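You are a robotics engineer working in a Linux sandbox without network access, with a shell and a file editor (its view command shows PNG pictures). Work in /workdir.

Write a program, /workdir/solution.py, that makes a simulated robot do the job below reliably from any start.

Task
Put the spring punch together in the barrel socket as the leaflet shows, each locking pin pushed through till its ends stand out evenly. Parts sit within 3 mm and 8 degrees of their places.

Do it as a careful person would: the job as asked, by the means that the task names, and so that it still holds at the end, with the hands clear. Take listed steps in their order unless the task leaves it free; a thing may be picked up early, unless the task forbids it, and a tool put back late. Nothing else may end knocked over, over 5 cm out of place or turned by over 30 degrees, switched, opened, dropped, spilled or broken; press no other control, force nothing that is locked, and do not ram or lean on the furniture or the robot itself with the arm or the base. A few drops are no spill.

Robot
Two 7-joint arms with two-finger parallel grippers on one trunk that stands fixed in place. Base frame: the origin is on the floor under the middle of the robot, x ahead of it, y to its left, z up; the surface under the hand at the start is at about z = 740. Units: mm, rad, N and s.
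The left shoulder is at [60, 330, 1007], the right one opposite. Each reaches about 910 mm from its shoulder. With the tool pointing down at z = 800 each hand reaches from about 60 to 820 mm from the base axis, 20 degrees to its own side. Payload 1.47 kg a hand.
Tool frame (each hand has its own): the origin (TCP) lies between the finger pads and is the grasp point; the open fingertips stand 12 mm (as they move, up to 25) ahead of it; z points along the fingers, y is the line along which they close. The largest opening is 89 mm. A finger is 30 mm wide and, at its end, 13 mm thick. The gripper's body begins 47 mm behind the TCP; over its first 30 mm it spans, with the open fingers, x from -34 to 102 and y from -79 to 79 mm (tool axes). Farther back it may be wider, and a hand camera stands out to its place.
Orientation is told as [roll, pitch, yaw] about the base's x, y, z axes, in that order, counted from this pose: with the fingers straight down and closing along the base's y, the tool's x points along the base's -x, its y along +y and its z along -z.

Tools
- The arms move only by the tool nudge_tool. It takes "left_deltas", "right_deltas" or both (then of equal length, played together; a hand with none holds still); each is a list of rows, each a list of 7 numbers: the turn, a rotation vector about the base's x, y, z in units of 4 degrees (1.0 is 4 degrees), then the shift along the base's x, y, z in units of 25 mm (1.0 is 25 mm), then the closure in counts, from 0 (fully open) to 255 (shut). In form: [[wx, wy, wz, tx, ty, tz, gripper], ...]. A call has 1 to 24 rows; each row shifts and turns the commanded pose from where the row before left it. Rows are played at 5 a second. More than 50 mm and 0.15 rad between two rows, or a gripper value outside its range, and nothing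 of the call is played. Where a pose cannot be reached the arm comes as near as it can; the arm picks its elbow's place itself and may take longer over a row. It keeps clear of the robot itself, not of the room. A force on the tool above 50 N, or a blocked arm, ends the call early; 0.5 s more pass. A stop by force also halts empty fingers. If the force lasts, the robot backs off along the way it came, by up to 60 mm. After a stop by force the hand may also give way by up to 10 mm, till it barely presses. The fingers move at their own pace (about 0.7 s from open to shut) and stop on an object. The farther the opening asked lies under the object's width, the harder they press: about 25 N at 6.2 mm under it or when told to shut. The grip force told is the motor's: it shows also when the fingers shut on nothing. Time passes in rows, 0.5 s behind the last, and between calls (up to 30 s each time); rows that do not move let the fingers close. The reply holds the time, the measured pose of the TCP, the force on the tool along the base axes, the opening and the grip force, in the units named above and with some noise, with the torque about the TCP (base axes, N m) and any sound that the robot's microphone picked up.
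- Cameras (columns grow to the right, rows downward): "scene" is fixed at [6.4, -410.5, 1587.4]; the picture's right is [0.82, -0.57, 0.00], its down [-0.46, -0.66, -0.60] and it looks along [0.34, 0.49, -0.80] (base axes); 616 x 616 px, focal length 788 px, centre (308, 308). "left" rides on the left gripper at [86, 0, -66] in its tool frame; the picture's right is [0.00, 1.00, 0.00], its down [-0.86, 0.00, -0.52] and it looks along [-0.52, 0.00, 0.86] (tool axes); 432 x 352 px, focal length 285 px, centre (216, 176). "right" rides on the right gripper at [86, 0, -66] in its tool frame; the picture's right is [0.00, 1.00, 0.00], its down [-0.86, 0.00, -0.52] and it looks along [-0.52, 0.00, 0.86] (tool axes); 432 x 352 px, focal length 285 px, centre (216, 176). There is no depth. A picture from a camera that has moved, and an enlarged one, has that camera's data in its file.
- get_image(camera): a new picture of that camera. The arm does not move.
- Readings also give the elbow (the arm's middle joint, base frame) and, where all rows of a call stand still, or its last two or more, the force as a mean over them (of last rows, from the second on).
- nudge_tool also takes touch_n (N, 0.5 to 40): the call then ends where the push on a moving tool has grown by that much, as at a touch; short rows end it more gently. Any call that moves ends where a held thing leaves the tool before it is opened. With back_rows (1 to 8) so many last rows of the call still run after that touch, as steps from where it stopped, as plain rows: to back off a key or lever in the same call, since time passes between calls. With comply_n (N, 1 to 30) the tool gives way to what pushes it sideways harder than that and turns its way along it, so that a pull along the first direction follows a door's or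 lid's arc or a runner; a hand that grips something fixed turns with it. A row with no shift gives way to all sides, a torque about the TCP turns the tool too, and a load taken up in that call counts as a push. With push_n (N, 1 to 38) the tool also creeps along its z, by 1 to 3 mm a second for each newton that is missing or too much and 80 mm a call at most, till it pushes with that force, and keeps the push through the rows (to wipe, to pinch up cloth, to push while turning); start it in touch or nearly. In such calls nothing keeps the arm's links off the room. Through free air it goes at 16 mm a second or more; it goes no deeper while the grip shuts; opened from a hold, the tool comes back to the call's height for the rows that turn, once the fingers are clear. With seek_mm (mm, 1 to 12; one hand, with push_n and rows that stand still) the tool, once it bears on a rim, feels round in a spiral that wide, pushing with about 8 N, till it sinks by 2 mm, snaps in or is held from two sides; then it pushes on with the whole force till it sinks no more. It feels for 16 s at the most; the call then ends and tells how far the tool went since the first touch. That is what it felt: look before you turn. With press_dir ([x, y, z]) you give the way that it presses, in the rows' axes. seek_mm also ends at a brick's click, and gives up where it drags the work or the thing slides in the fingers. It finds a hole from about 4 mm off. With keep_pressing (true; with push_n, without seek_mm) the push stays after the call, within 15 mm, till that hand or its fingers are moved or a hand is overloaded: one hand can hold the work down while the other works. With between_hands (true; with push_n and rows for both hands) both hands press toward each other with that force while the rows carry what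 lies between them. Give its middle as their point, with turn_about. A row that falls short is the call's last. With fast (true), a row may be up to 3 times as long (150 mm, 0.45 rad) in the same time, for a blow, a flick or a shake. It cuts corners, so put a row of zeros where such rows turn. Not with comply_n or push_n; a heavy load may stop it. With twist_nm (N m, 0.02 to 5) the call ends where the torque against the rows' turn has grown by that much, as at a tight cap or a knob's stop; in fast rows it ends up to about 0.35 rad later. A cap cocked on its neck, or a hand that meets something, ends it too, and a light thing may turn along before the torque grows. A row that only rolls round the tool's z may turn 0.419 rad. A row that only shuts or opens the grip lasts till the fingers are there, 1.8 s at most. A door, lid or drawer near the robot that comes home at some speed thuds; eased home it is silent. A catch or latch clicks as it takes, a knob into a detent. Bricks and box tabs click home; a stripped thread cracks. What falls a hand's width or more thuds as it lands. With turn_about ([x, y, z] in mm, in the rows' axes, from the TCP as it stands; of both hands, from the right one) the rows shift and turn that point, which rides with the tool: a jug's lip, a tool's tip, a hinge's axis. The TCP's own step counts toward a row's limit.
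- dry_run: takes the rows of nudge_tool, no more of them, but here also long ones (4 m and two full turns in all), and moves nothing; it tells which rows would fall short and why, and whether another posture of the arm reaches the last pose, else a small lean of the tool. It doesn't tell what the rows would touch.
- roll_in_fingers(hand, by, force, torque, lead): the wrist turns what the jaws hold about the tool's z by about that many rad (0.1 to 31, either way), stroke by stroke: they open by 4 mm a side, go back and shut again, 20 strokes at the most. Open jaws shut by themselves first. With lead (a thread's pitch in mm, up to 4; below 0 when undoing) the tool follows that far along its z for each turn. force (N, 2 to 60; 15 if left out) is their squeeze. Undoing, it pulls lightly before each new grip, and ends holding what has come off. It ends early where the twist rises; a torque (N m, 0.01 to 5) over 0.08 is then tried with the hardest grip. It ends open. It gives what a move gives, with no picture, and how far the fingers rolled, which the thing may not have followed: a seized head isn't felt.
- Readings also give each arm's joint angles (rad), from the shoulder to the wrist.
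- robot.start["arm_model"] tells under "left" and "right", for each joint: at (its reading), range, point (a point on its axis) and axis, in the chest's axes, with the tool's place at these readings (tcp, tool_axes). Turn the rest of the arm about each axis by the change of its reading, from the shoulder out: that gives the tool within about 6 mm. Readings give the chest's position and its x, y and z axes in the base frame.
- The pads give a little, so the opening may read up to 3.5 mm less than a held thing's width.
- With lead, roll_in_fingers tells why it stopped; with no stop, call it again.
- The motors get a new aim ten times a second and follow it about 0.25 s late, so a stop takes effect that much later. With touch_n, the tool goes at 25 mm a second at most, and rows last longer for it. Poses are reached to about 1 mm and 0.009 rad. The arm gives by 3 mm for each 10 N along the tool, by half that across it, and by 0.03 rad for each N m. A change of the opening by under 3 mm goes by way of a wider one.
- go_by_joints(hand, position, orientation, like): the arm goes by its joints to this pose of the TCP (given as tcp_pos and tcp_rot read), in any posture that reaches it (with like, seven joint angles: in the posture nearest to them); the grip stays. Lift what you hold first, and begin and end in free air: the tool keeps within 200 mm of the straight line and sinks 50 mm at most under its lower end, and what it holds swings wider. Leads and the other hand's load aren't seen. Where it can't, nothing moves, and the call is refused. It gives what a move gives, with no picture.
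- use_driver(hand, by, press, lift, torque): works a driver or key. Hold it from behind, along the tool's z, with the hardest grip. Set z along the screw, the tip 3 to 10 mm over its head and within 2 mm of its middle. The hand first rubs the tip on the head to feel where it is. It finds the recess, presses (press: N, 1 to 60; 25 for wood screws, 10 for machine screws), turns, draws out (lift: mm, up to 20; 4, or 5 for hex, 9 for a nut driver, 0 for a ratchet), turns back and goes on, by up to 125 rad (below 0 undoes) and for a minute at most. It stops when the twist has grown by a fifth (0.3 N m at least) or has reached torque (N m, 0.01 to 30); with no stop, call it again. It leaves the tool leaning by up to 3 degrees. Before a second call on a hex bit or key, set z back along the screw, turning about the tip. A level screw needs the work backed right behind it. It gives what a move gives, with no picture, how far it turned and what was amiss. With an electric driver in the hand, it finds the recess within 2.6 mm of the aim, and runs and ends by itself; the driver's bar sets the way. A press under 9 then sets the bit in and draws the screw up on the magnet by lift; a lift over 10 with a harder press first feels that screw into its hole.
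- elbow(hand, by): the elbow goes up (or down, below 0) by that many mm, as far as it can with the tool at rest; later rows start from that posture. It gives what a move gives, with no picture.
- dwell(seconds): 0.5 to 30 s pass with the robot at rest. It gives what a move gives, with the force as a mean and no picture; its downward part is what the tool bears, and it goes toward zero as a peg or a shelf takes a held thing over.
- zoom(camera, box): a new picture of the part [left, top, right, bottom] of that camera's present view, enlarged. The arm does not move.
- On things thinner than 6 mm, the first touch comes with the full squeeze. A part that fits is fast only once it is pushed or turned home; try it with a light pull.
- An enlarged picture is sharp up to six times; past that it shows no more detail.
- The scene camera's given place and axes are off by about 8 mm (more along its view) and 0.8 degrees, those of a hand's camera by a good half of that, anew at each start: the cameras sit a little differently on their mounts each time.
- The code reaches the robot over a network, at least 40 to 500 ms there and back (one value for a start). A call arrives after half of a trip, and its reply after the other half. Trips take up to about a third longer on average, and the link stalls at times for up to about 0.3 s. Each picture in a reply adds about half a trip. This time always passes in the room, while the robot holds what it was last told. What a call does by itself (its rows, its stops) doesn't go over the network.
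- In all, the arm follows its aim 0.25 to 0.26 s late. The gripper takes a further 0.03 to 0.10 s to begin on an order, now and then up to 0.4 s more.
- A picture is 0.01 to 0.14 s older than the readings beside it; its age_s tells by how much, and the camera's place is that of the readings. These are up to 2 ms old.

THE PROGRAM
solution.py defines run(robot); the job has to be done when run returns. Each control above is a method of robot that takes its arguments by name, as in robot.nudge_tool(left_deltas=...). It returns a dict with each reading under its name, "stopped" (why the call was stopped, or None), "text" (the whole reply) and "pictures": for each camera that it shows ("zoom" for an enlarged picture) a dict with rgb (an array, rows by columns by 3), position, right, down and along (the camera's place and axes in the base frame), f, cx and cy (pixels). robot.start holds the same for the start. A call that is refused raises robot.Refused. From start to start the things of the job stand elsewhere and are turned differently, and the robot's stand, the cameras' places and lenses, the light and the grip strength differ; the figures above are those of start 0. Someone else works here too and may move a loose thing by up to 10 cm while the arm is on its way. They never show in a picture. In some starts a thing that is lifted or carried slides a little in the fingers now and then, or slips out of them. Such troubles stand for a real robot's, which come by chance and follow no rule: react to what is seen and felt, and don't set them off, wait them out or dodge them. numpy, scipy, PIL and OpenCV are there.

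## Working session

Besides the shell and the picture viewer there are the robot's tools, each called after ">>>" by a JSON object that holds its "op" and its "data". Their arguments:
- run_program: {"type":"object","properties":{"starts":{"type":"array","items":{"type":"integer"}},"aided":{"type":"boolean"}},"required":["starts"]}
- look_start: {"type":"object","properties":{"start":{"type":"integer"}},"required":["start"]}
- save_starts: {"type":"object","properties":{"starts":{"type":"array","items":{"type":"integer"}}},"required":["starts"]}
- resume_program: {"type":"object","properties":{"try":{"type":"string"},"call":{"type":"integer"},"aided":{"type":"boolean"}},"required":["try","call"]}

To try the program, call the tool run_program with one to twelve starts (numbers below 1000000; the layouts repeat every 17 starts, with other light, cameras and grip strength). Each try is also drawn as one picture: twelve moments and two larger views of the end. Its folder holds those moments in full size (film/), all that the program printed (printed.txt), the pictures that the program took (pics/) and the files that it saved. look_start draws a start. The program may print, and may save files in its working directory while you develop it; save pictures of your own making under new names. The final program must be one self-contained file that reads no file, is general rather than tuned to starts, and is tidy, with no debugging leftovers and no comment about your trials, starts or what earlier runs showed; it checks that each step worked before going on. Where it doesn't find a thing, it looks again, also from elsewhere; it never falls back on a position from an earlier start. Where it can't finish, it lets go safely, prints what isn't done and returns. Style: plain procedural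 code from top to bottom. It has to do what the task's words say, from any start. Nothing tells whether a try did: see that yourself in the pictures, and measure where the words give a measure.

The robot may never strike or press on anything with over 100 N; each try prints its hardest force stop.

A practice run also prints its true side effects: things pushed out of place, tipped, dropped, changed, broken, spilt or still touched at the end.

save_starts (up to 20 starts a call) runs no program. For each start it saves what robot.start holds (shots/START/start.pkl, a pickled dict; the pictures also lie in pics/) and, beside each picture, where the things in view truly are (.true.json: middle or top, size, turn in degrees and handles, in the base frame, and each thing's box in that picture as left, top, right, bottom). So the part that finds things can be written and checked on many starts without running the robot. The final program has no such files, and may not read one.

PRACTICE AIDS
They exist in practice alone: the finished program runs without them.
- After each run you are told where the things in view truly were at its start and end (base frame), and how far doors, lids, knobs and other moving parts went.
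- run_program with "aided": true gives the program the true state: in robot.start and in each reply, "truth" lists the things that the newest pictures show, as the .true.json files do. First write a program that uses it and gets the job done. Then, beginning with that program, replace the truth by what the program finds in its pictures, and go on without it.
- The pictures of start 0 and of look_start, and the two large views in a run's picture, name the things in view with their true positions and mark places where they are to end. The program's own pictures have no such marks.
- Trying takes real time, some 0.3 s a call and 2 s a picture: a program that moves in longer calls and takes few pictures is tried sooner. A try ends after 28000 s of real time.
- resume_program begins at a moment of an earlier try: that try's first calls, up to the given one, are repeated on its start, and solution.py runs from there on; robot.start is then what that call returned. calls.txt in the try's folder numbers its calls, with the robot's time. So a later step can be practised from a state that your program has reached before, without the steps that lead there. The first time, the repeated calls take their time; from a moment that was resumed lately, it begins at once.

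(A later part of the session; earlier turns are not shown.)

View /tmp/a.png

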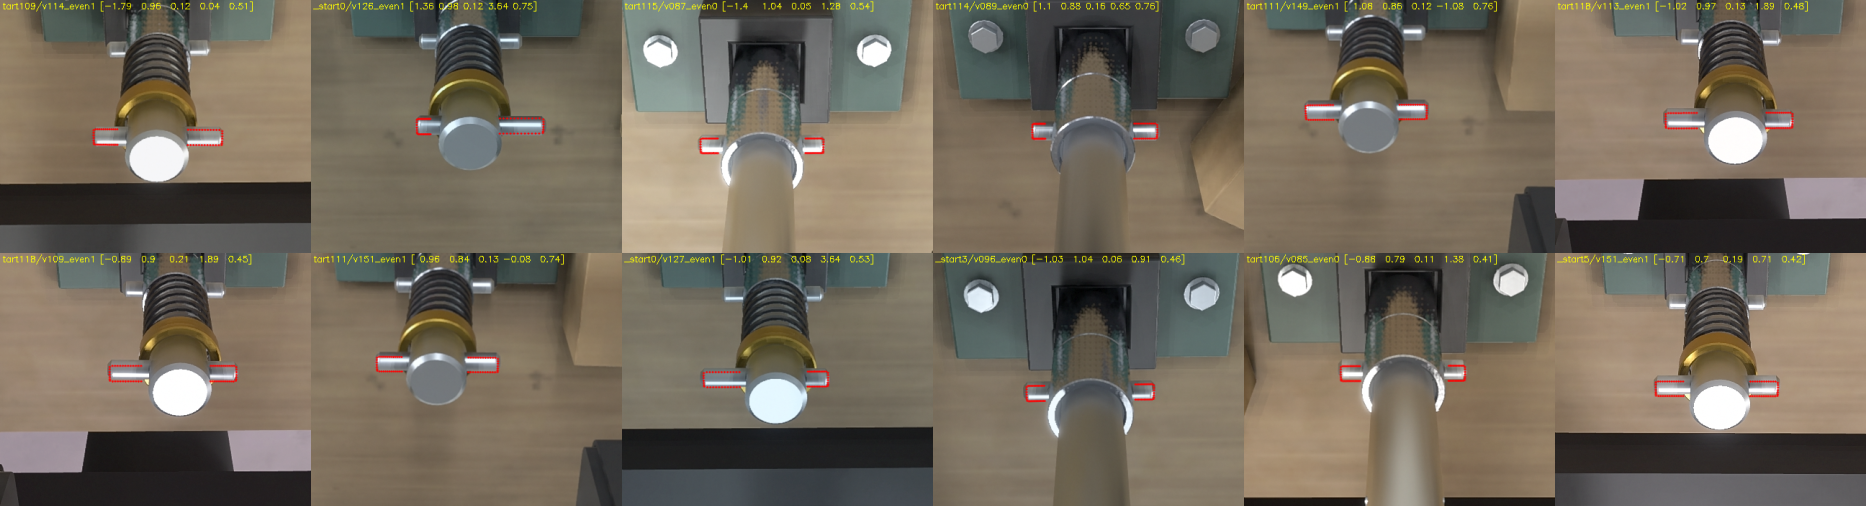

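```bash
cd /workdir
cat dev/fake.py | head -70; cp src/e_act.py src/e_act_old.py; cp src/z_truth.py src/z_truth_old.py
```

```text
"""kinematic stand-in of the robot for planner tests: python3 dev/fake.py solution.py layouts"""
import sys,pickle,json,glob,os,numpy as np,time
sys.path.insert(0,'/workdir/dev'); from lay import things
src=open(sys.argv[1]).read()
os.makedirs('/tmp/fake',exist_ok=True)
for n in map(int,sys.argv[2:]):
    os.chdir('/workdir'); G={}; exec(src,G)
    d=pickle.load(open(f'shots/{n}/start.pkl','rb')); d['arm_model']=eval(open('runs/002_start1/printed.txt').read().split('\n')[1])
    T=things(n); os.chdir('/tmp/fake')
    class R:
        Refused=Exception
        start=d
        def __init__(s): s.r={k:v for k,v in d.items() if k!='pictures'}; s.r['truth']=T; s.r['text']=''; s.cmd={}; s.hold={}
        def pic(s,key):
            return {**s.r,'pictures':{key:dict(rgb=np.zeros((2,2,3),np.uint8),f=285,cx=216,cy=176)}}
        def get_image(s,camera): return s.pic(camera)
        def zoom(s,camera,box): return s.pic('zoom')
        def go_by_joints(s,hand,position,orientation,like):
            s.r[hand+'_joint angles']=like; s.cmd.pop(hand,None); s.r['time_s']+=3; return dict(s.r)
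        def nudge_tool(s,**kw):
            h='left' if 'left_deltas' in kw else 'right'; q=np.array(s.r[h+'_joint angles'])
            if h not in s.cmd: s.cmd[h]=G['arm_chain'](h,q)[2:]
            p,A=s.cmd[h]
            for row in kw[h+'_deltas']:
                assert np.linalg.norm(row[:3])*np.radians(4)<=.15 and np.linalg.norm(row[3:6])<=2,row
                p=p+np.array(row[3:6])*25; A=G['turn'](np.array(row[:3])*np.radians(4))@A
                q2=G['solve_arm'](h,p,A,q)
                if not G['within_limits'](h,q2,0): print('  FAKE: short',h,p,q2)
                if q2 is not None: q=q2
                s.r['time_s']+=.2
            s.r['time_s']+=.9
            s.cmd[h]=(p,A); s.r[h+'_joint angles']=q.tolist(); w=max(0,88.9-.35*row[6])
            s.r[h+'_elbow']=G['arm_chain'](h,q)[0][3]
            if row[6]<255: s.hold.pop(h,None)
            elif h not in s.hold:
                for t in T:
                    if t['name'] in G['NAMES']:
                        pt=G['true_part'](t); k=G['in_tool'](pt,p,A)
                        if min(G['distance_to'](so,np.array([[x,0,z] for x in(-15,-12,0,12) for z in (15,22,24)])).min() for so in G['part_solids'](k))<1:
                            s.hold[h]=(t,k,A@G['DOWN'],t['yaw']); break
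            if h in s.hold:
                t,k,A0,y0=s.hold[h]; w=2*G['SIZE'][k.kind][0]; t['centre']=(p+A@k.middle).tolist(); ax=A@k.axis
                if k.kind=='pin' : t['yaw']=np.degrees(G['azimuth'](ax))
                elif abs(ax[2])<.7: t['yaw']=np.degrees(G['azimuth'](ax))+90; t['tilt']=90
                else: t['yaw']=y0+np.degrees(G['turn_vector'](A@G['DOWN']@A0.T)[2]); t['tilt']=np.degrees(np.arccos(min(1,abs(ax[2]))))
            for t in T:
                if t['name']=='return spring' and h not in s.hold and t['centre'][2]>800 and not s.hold: t['centre'][2]=778
                if t['name']=='locking pin' and not s.hold and t['centre'][2]>800: t['centre'][:2]=G['cell'].socket[:2].tolist()
            s.r[h+'_grip_width']=w; s.r['stopped']=None
            return dict(s.r)
    print('#### layout',n); t=time.time()
    G['keep']=lambda tag,view,**k:view
    G['run'](R()); print('cpu',round(time.time()-t))
```

```bash
cd /workdir && cat mk.sh py && wc -l src/* && cat src/a_head.py
```

```text
#!/bin/bash
out=$1; shift; : > $out.tmp
for p in "$@"; do cat /workdir/src/$p.py >> $out.tmp; done; mv $out.tmp $out
#!/bin/bash
OMP_NUM_THREADS=1 OPENBLAS_NUM_THREADS=1 PYTHONPATH=$PYTHONPATH:/workdir/dev timeout ${T:-560} python3 "$@"
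    17 src/NOTES.md
    96 src/a_head.py
   340 src/b_motion.py
    52 src/c_cam.py
    52 src/c_cam_old.py
   243 src/d_fit.py
   141 src/d_stock.py
   454 src/e_act.py
   454 src/e_act_old.py
    14 src/t_kin.py
    28 src/x_exp.py
   213 src/z_truth.py
   213 src/z_truth_old.py
  2317 total
"""Assemble the spring punch in the barrel socket, in the order of the leaflet.

Units are mm, rad and N; places are in the base frame unless a name says otherwise.
"""
from types import SimpleNamespace as Record

import cv2
import numpy as np
from scipy import ndimage

HANDS = ("left", "right")
SIDE = {"left": 1, "right": -1}
OTHER = {"left": "right", "right": "left"}
X, Y, Z = np.eye(3)
DOWN = np.diag([-1.0, 1.0, -1.0])
SHUT = 255
FREE_AIR = 1085.0

# The hand camera as it is meant to sit: its place and its right, down and along, in tool axes.
CAMERA_PLACE = np.array([86.0, 0.0, -66.0])
CAMERA_AXES = np.array([[0, 1, 0], [-0.8558, 0, -0.5173], [-0.5173, 0, 0.8558]])
CAMERA_LEAN = np.arctan2(0.5173, 0.8558)

# Radius and length of each part; a part's axis points to the end that is on top once it is fitted.
SIZE = {"barrel": (12.5, 85), "return spring": (5, 48), "plunger": (9, 140), "pin": (3, 40),
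        "outer spring": (12, 38), "collar": (13, 8)}
POINT_LENGTH = 44
DRILLED = ("barrel", "plunger")

cell = Record()


class Setback(Exception):
    """A step did not go as planned and may be tried again."""


# ---------------------------------------------------------------- geometry

def unit(vector):
    return vector / (np.linalg.norm(vector, axis=-1, keepdims=True) + 1e-12)


def turn(vector):
    """Rotation matrix of a rotation vector."""
    return cv2.Rodrigues(np.asarray(vector, float))[0]


def turn_vector(rotation):
    return cv2.Rodrigues(rotation)[0].ravel()


def swing(start, goal):
    """Rotation vector of the shortest turn from one direction to another."""
    normal = np.cross(start, goal)
    return unit(normal) * np.arctan2(np.linalg.norm(normal), start @ goal)


def heading(angle):
    return np.array([np.cos(angle), np.sin(angle), 0.0])


def azimuth(direction):
    return np.arctan2(direction[1], direction[0])


def wrap(angle, period=2 * np.pi):
    return (angle + period / 2) % period - period / 2


def axes_along(axis):
    """A rotation whose third column is the given direction."""
    across = unit(np.cross(Z if abs(axis[2]) < 0.9 else X, axis))
    return np.column_stack([across, np.cross(axis, across), axis])


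def tool_axes(yaw, pitch=0.0, roll=0.0):
    """The tool pointing down, pitched about its closing line, rolled about its x and then yawed."""
    return turn(yaw * Z) @ turn(roll * X) @ turn(pitch * Y) @ DOWN


def yaw_and_tilt(axes):
    tilt = swing(-Z, axes[:, 2])
    flat = turn(-tilt) @ axes @ DOWN
    return np.arctan2(flat[1, 0], flat[0, 0]), tilt


def new_part(kind, middle, axis=Z, bore=None):
    """A part with its pose; bore is the direction of its cross hole, where that is known."""
    return Record(kind=kind, middle=middle, axis=axis, bore=bore)


def moved(part, rotation, shift):
    return new_part(part.kind, rotation @ part.middle + shift, rotation @ part.axis,
                    None if part.bore is None else rotation @ part.bore)
```

```bash
cd /workdir && cat src/b_motion.py src/c_cam.py
```

```text
# ---------------------------------------------------------------- the arms

def arm_chain(hand, joints):
    """Points on the joints, their axes, the TCP and the tool's axes at these joint angles."""
    model = cell.model[hand]
    rotation, shift = np.eye(3), cell.chest
    points, axes = [], []
    for point, axis, angle in zip(model["point"], model["axis"], joints - model["at"]):
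        points.append(rotation @ point + shift)
        axes.append(rotation @ axis)
        rotation = rotation @ turn(axis * angle)
        shift = points[-1] - rotation @ point
    return np.array(points), np.array(axes), rotation @ model["tcp"] + shift, rotation @ model["tool_axes"].T


def shoulder(hand):
    return cell.chest + cell.model[hand]["point"][0]


def joints_now(hand):
    return np.array(cell.reading[hand + "_joint angles"])


def pose_now(hand):
    """The TCP and tool axes, from the joint readings: these are finer than the pose readings."""
    return arm_chain(hand, joints_now(hand))[2:]


def solve_arm(hand, place, axes, joints):
    """Joint angles near the given ones that reach the pose, or None."""
    for _ in range(40):
        points, joint_axes, tcp, tool = arm_chain(hand, joints)
        error = np.concatenate([(place - tcp) / 300, turn_vector(axes @ tool.T)])
        size = np.linalg.norm(error)
        if size < 0.002:
            return joints
        jacobian = np.hstack([np.cross(joint_axes, tcp - points) / 300, joint_axes]).T
        joints = joints + jacobian.T @ np.linalg.solve(jacobian @ jacobian.T + 0.002 * np.eye(6),
                                                       error * min(1, 0.4 / size))
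    return None


def within_limits(hand, joints, margin):
    low, high = cell.model[hand]["range"].T
    return joints is not None and bool(np.all((joints > low + margin) & (joints < high - margin)))


def posture_for(hand, place, axes):
    """An elbow-up posture that reaches the pose with room to spare, or None."""
    bearing = -SIDE[hand] * azimuth(place - 250 * axes[:, 2] - shoulder(hand))
    yaw, tilt = yaw_and_tilt(axes)
    joints = np.array([bearing, -0.3, 0, 2.1, 0, 1.3, SIDE[hand] * yaw + bearing - np.pi])
    joints = solve_arm(hand, place, axes, joints)
    if joints is None:
        return None
    joints[6] = wrap(joints[6])
    return joints if within_limits(hand, joints, 0.08) and joints[3] > 0.8 else None


# ---------------------------------------------------------------- clearance

def box(middle, axes, size):
    return Record(middle=np.asarray(middle, float), axes=axes, half=np.array(size) / 2, round=False)


def rod(start, end, radius):
    length = np.linalg.norm(end - start)
    return Record(middle=(start + end) / 2, axes=axes_along(unit(end - start)),
                  half=np.array([radius, radius, length / 2]), round=True)


def distance_to(solid, points):
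    local = np.abs((points - solid.middle) @ solid.axes)
    if solid.round:
        beyond = np.column_stack([np.hypot(local[:, 0], local[:, 1]), local[:, 2]]) - solid.half[1:]
    else:
        beyond = local - solid.half
    return np.linalg.norm(np.maximum(beyond, 0), axis=1) + np.minimum(beyond.max(axis=1), 0)


def box_skin(x, y, z, spacing):
    """Points on the faces of a box given by its three ranges."""
    lines = [np.linspace(*span, int(np.ceil(abs(span[1] - span[0]) / spacing)) + 1) for span in (x, y, z)]
    grid = np.stack(np.meshgrid(*lines, indexing="ij"), axis=-1)
    outside = np.ones(grid.shape[:3], bool)
    outside[1:-1, 1:-1, 1:-1] = False
    return grid[outside]


HAND_BODY = np.vstack([box_skin(*spans, 10) for spans in [
    ((-28, 28), (-50, 50), (-65, -39)), ((-34, 34), (-53, 53), (-110, -65)),
    ((-40, 40), (-53, 53), (-200, -110)), ((-8, 8), (-86, 86), (-86, -41)),
    ((70, 105), (-14, 14), (-100, -62)), ((35, 80), (-5, 5), (-128, -92)),
    ((-58, -32), (-18, 18), (-120, -79))]])


def fingertip_reach(opening):
    """How far the fingertips stand ahead of the TCP: the fingers swing on links 55 mm long."""
    return np.sqrt(55 ** 2 - (opening / 2 - 9) ** 2) - 30


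def finger_points(opening):
    tip, inner = fingertip_reach(opening), opening / 2
    finger = np.vstack([box_skin((-16, 16), (inner, inner + 6.5), (tip - 9, tip), 4),
                        box_skin((-16, 16), (inner, inner + 13.5), (tip - 40, tip - 9), 6),
                        box_skin((-15, 15), (inner + 2, inner + 29), (-40, tip - 42), 9)])
    return np.vstack([finger, finger * [1, -1, 1]])


def part_solids(part):
    radius, length = SIZE[part.kind]
    foot, top = part.middle - part.axis * length / 2, part.middle + part.axis * length / 2
    if part.kind != "plunger":
        return [rod(foot, top, radius)]
    shoulder = foot + part.axis * POINT_LENGTH
    return [rod(shoulder, top, radius), rod(foot, shoulder, 3)]


def part_points(part):
    ring = np.array([heading(angle) for angle in np.arange(8) * np.pi / 4])
    return np.vstack([solid.middle + (ring * solid.half[0] + level * Z) @ solid.axes.T
                      for solid in part_solids(part)
                      for level in np.linspace(-1, 1, int(solid.half[2] / 5) + 2) * solid.half[2]])


def arm_spine(hand, joints):
    """Points along the forearm and the wrist; these links are 55 mm thick around them."""
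    points, axes, tcp, tool = arm_chain(hand, joints)
    forearm = np.linspace(points[3], points[4], 9)
    return np.vstack([forearm, np.linspace(points[4], tcp - 215 * tool[:, 2], 3)])


def arm_solids(hand):
    points, _, tcp, tool = arm_chain(hand, joints_now(hand))
    return [rod(points[3], points[4], 65), rod(points[4], tcp - 215 * tool[:, 2], 65),
            box(tcp + tool @ [23, 0, -150], tool, (164, 172, 222)), box(tcp - 7 * tool[:, 2], tool, (34, 130, 66))]


def obstacles(without=()):
    """All solids on the bench, other than the given parts."""
    solids = [solid for group in cell.fixtures.values() for solid in group]
    return solids + [solid for part in cell.loose + cell.fitted if not any(part is skip for skip in without)
                     for solid in part_solids(part)]


def gap(points, solids):
    """The least distance from these points to the solids; far ones count as 60 mm."""
    low, high = points.min(axis=0) - 60, points.max(axis=0) + 60
    least = 60.0
    for solid in solids:
        extent = np.abs(solid.axes) @ solid.half
        if np.all(solid.middle + extent > low) and np.all(solid.middle - extent < high):
            least = min(least, distance_to(solid, points).min())
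    return least


def clearance(hand, place, axes, joints, tool_points, solids):
    """The least distance of the arm, the hand and the given points in tool axes from solids and bench."""
    points = place + np.vstack([HAND_BODY, tool_points]) @ axes.T
    spine = arm_spine(hand, joints)
    links = min(min(distance_to(solid, spine).min() for solid in solids), spine[:, 2].min() - cell.bench) - 65
    return min(gap(points, solids), points[:, 2].min() - cell.bench, links)


def carried_points(hand):
    """The fingers as they stand and what they hold, in tool axes."""
    fingers = finger_points(min(cell.reading[hand + "_grip_width"], 89))
    return fingers if cell.held[hand] is None else np.vstack([fingers, part_points(cell.held[hand])])


# ---------------------------------------------------------------- moving

def poses_between(start, goal, spin, pace):
    """Poses from start to goal, at most pace mm apart, that yaw by spin on the way."""
    yaw, tilt = yaw_and_tilt(start[1])
    lean = yaw_and_tilt(goal[1])[1] - tilt
    count = max(np.linalg.norm(goal[0] - start[0]) / pace, np.hypot(spin, np.linalg.norm(lean)) / 0.13)
    count = max(1, int(np.ceil(count)))
    return [(start[0] + share * (goal[0] - start[0]), turn(tilt + share * lean) @ tool_axes(yaw + share * spin))
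            for share in np.arange(1, count + 1) / count]


def shortest_spin(start_axes, goal_axes):
    return wrap(yaw_and_tilt(goal_axes)[0] - yaw_and_tilt(start_axes)[0])


def play(hand, poses, **options):
    """Lead the commanded pose through these poses. True if a touch that was asked for ended it."""
    rows, (place, axes) = [], cell.aim[hand]
    for next_place, next_axes in poses:
        rows.append([*(turn_vector(next_axes @ axes.T) / np.radians(4)), *((next_place - place) / 25),
                     cell.closure[hand]])
        place, axes = next_place, next_axes
    for first in range(0, len(rows), 24):
        chunk = np.array(rows[first:first + 24]).tolist()
        cell.reading = cell.robot.nudge_tool(**{hand + "_deltas": chunk}, **options)
        reason = cell.reading["stopped"]
        if reason:
            cell.aim[hand] = pose_now(hand)
            if "as much as was asked" in reason:
                return True
            raise Setback(reason)
    cell.aim[hand] = (place, axes)
    return False


def slide(hand, place, axes=None, pace=30.0, **options):
    """Go straight to a pose. True if a touch ended the move."""
    axes = cell.aim[hand][1] if axes is None else axes
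    spin = shortest_spin(cell.aim[hand][1], axes)
    return play(hand, poses_between(cell.aim[hand], (place, axes), spin, pace), **options)


def settle(hand, place, axes, tolerance=0.8, tries=5):
    """Go to a nearby pose and take out what the joints' play leaves of the error."""
    for _ in range(tries):
        tcp, tool = pose_now(hand)
        if np.linalg.norm(place - tcp) < tolerance and np.linalg.norm(turn_vector(axes @ tool.T)) < 0.01:
            return
        cell.aim[hand] = (tcp, tool)
        slide(hand, place, axes, pace=15.0)


def creep(hand, place, axes, way, stride, pace, force=3.0):
    """Go the last stretch to a pose in strides, each making good the error of the last. True at a touch."""
    count = int(np.ceil(np.linalg.norm(way) / stride))
    for left in range(count - 1, -1, -1):
        cell.aim[hand] = pose_now(hand)
        if slide(hand, place - way * left / count, axes, pace, touch_n=force):
            return True
    return False


def set_opening(hand, opening):
    """Open or shut the fingers and give the width at which they stop."""
    cell.closure[hand] = SHUT if opening == 0 else float(np.clip((88.9 - opening) / 0.35, 0, SHUT))
    play(hand, [cell.aim[hand]] * 2)
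    return cell.reading[hand + "_grip_width"]


def route_is_clear(hand, poses, margin):
    """Whether the arm can follow these poses and keep the margin, or as much of it as the two ends allow."""
    postures = [joints_now(hand)]
    for place, axes in poses:
        postures.append(solve_arm(hand, place, axes, postures[-1]))
        if not within_limits(hand, postures[-1], 0.02):
            return False
    points, solids = carried_points(hand), obstacles() + arm_solids(OTHER[hand])
    start, goal = cell.aim[hand], poses[-1]
    here, there = clearance(hand, *start, postures[0], points, solids), clearance(hand, *goal, postures[-1], points, solids)
    return there > 1 and all(
        clearance(hand, place, axes, joints, points, solids) >= min(margin, here - 1 + np.linalg.norm(place - start[0]) / 10,
                                                                    there - 1 + np.linalg.norm(place - goal[0]) / 10)
        for (place, axes), joints in zip(poses, postures[1:]))


def find_route(hand, place, axes, margin):
    """The lowest clear way to a pose: straight, or up, across and down, if need be by a detour."""
    start, goal = cell.aim[hand], (place, axes)
    pace = 45.0 if cell.held[hand] is None else 30.0
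    spin = shortest_spin(start[1], axes)
    wanted = posture_for(hand, place, axes)
    if wanted is not None:
        spin += 2 * np.pi * np.round((SIDE[hand] * (wanted[6] - joints_now(hand)[6]) - spin) / (2 * np.pi))
    poses = poses_between(start, goal, spin, pace)
    if route_is_clear(hand, poses, margin + 4):
        return poses
    outward = unit(((start[0] + place) / 2 - shoulder(hand)) * [1, 1, 0])
    halfway = poses[(len(poses) - 1) // 2][1]
    first_spin = spin * ((len(poses) + 1) // 2) / len(poses)
    for detour in (0, 90, -70):
        for lift in (0, 25, 50, 80, 120, 170, 230):
            level = max(start[0][2], place[2]) + lift
            up, over = np.array([*start[0][:2], level]), np.array([*place[:2], level])
            corners = [start, (up, start[1]), ((up + over) / 2 + detour * outward, halfway), (over, axes), goal]
            poses = []
            for leg, leg_spin in enumerate((0, first_spin, spin - first_spin, 0)):
                if leg in (1, 2) or np.linalg.norm(corners[leg + 1][0] - corners[leg][0]) > 1:
                    poses += poses[-1:] * (leg != 2) + poses_between(*corners[leg:leg + 2], leg_spin, pace)
            if route_is_clear(hand, poses, margin):
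                return poses
    return None


def hop(hand, place, yaw):
    """Swing the hand, high over everything, to an upright pose in the elbow-up posture."""
    posture = posture_for(hand, place, tool_axes(yaw))
    if posture is not None:
        cell.reading = cell.robot.go_by_joints(hand=hand, position=place.tolist(), orientation=[0, 0, wrap(yaw)],
                                               like=posture.tolist())
        cell.aim[hand] = pose_now(hand)


def high_over(hand, place):
    """A point at the height of free air, toward this place but at an easy distance from the shoulder."""
    outward = (np.maximum(place, [260, -np.inf, 0]) - shoulder(hand)) * [1, 1, 0]
    return shoulder(hand) * [1, 1, 0] + unit(outward) * np.clip(np.linalg.norm(outward), 340, 520) + FREE_AIR * Z


def travel(hand, place, axes, margin=8.0):
    """Take the hand to a pose by a way that is clear of everything known."""
    if is_parked(hand):
        hop(hand, high_over(hand, place - 250 * axes[:, 2]), yaw_and_tilt(axes)[0])
    poses = find_route(hand, place, axes, margin)
    if poses is None:
        raise Setback("no clear way for the %s hand" % hand)
    play(hand, poses)
    if np.linalg.norm(pose_now(hand)[0] - place) > 12:
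        cell.aim[hand] = pose_now(hand)
        raise Setback("the %s hand fell short" % hand)


def room_at(hand, place, axes, solids):
    """The clearance of arm and hand, without the fingers, at a pose; below 0 where it is out of reach."""
    joints = posture_for(hand, place, axes) if (place - 250 * axes[:, 2])[0] > 70 else None
    return -1.0 if joints is None else clearance(hand, place, axes, joints, np.zeros((0, 3)), solids)


def strain(hand, place, axes):
    """How awkward a pose is for this hand: far from its shoulder, or with the wrist wound up."""
    wrist = place - 250 * axes[:, 2] - shoulder(hand)
    winding = wrap(SIDE[hand] * yaw_and_tilt(axes)[0] - np.arctan2(SIDE[hand] * wrist[1], wrist[0]) - np.pi)
    return (((np.hypot(wrist[0], wrist[1]) - 400) / 200) ** 2 + max(0, abs(winding) - 2.3) * 3
            + 0.3 * abs(wrap(yaw_and_tilt(axes)[0] - yaw_and_tilt(cell.aim[hand][1])[0])))


def parking_place(hand):
    return np.array([340.0, SIDE[hand] * 560.0, FREE_AIR])


def is_parked(hand):
    return np.linalg.norm(pose_now(hand)[0] - parking_place(hand)) < 15


def park(hand):
    """Take the empty hand up and out of the way, to its own side."""
    if not is_parked(hand):
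        place, axes = cell.aim[hand]
        travel(hand, high_over(hand, place - 250 * axes[:, 2]), tool_axes(yaw_and_tilt(axes)[0]), margin=4)
        hop(hand, parking_place(hand), SIDE[hand] * 1.6)
# ---------------------------------------------------------------- pictures

def camera_pose(view, mount):
    """Place and axes (rows) of a hand camera whose mount is off by this shift and rotation vector."""
    return view.tcp + view.tool @ (CAMERA_PLACE + mount[:3]), CAMERA_AXES @ (view.tool @ turn(mount[3:])).T


def project(view, points):
    local = (points - view.place) @ view.axes.T
    return local[..., :2] / local[..., 2:] * view.focal + view.centre


def take_view(hand, target=None, width=None):
    """A picture from a hand camera, enlarged to show about width mm around the target."""
    view = Record(hand=hand, focal=cell.focal[hand], centre=np.array([216.0, 176.0]),
                  opening=cell.reading[hand + "_grip_width"])
    view.tcp, view.tool = pose_now(hand)
    view.place, view.axes = camera_pose(view, cell.mount[hand])
    share = 16 if target is None else width * view.focal / ((target - view.place) @ view.axes[2]) / 27
    if share > 15:
        picture = cell.robot.get_image(camera=hand)["pictures"][hand]
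    else:
        size = np.array([27, 22]) * max(3, int(np.ceil(share)))
        corner = np.clip(project(view, target) - size / 2, 0, [432, 352] - size).astype(int)
        picture = cell.robot.zoom(camera=hand, box=[*corner.tolist(), *(corner + size).tolist()])["pictures"]["zoom"]
    view.rgb, view.focal = picture["rgb"], picture["f"]
    view.centre = np.array([picture["cx"], picture["cy"]])
    return view


def viewpoint(target, axes, distance):
    """The TCP at which the camera has the target in the middle of its picture."""
    return target - axes @ (CAMERA_AXES[2] * distance + CAMERA_PLACE)


def begin(robot):
    start = robot.start
    cell.robot, cell.reading = robot, start
    cell.chest = np.array([0.0, 0.0, start["chest position"][2]])
    cell.model = {hand: {key: np.array(value, float) for key, value in start["arm_model"][hand].items()}
                  for hand in HANDS}
    cell.focal = {hand: start["pictures"][hand]["f"] for hand in HANDS}
    cell.mount = {hand: np.zeros(6) for hand in HANDS}
    cell.aim = {hand: pose_now(hand) for hand in HANDS}
    cell.closure = {hand: 0.0 for hand in HANDS}
    cell.held = {hand: None for hand in HANDS}
    cell.bench = 740.0
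    cell.loose, cell.fitted = [], []
    cell.fixtures = {"robot": [rod(shoulder(hand) - 270 * Z, shoulder(hand) + 70 * Z, 70) for hand in HANDS]
                     + [rod(np.array([-95.0, 0, 740]), np.array([-95.0, 0, 1600]), 40)]}
```

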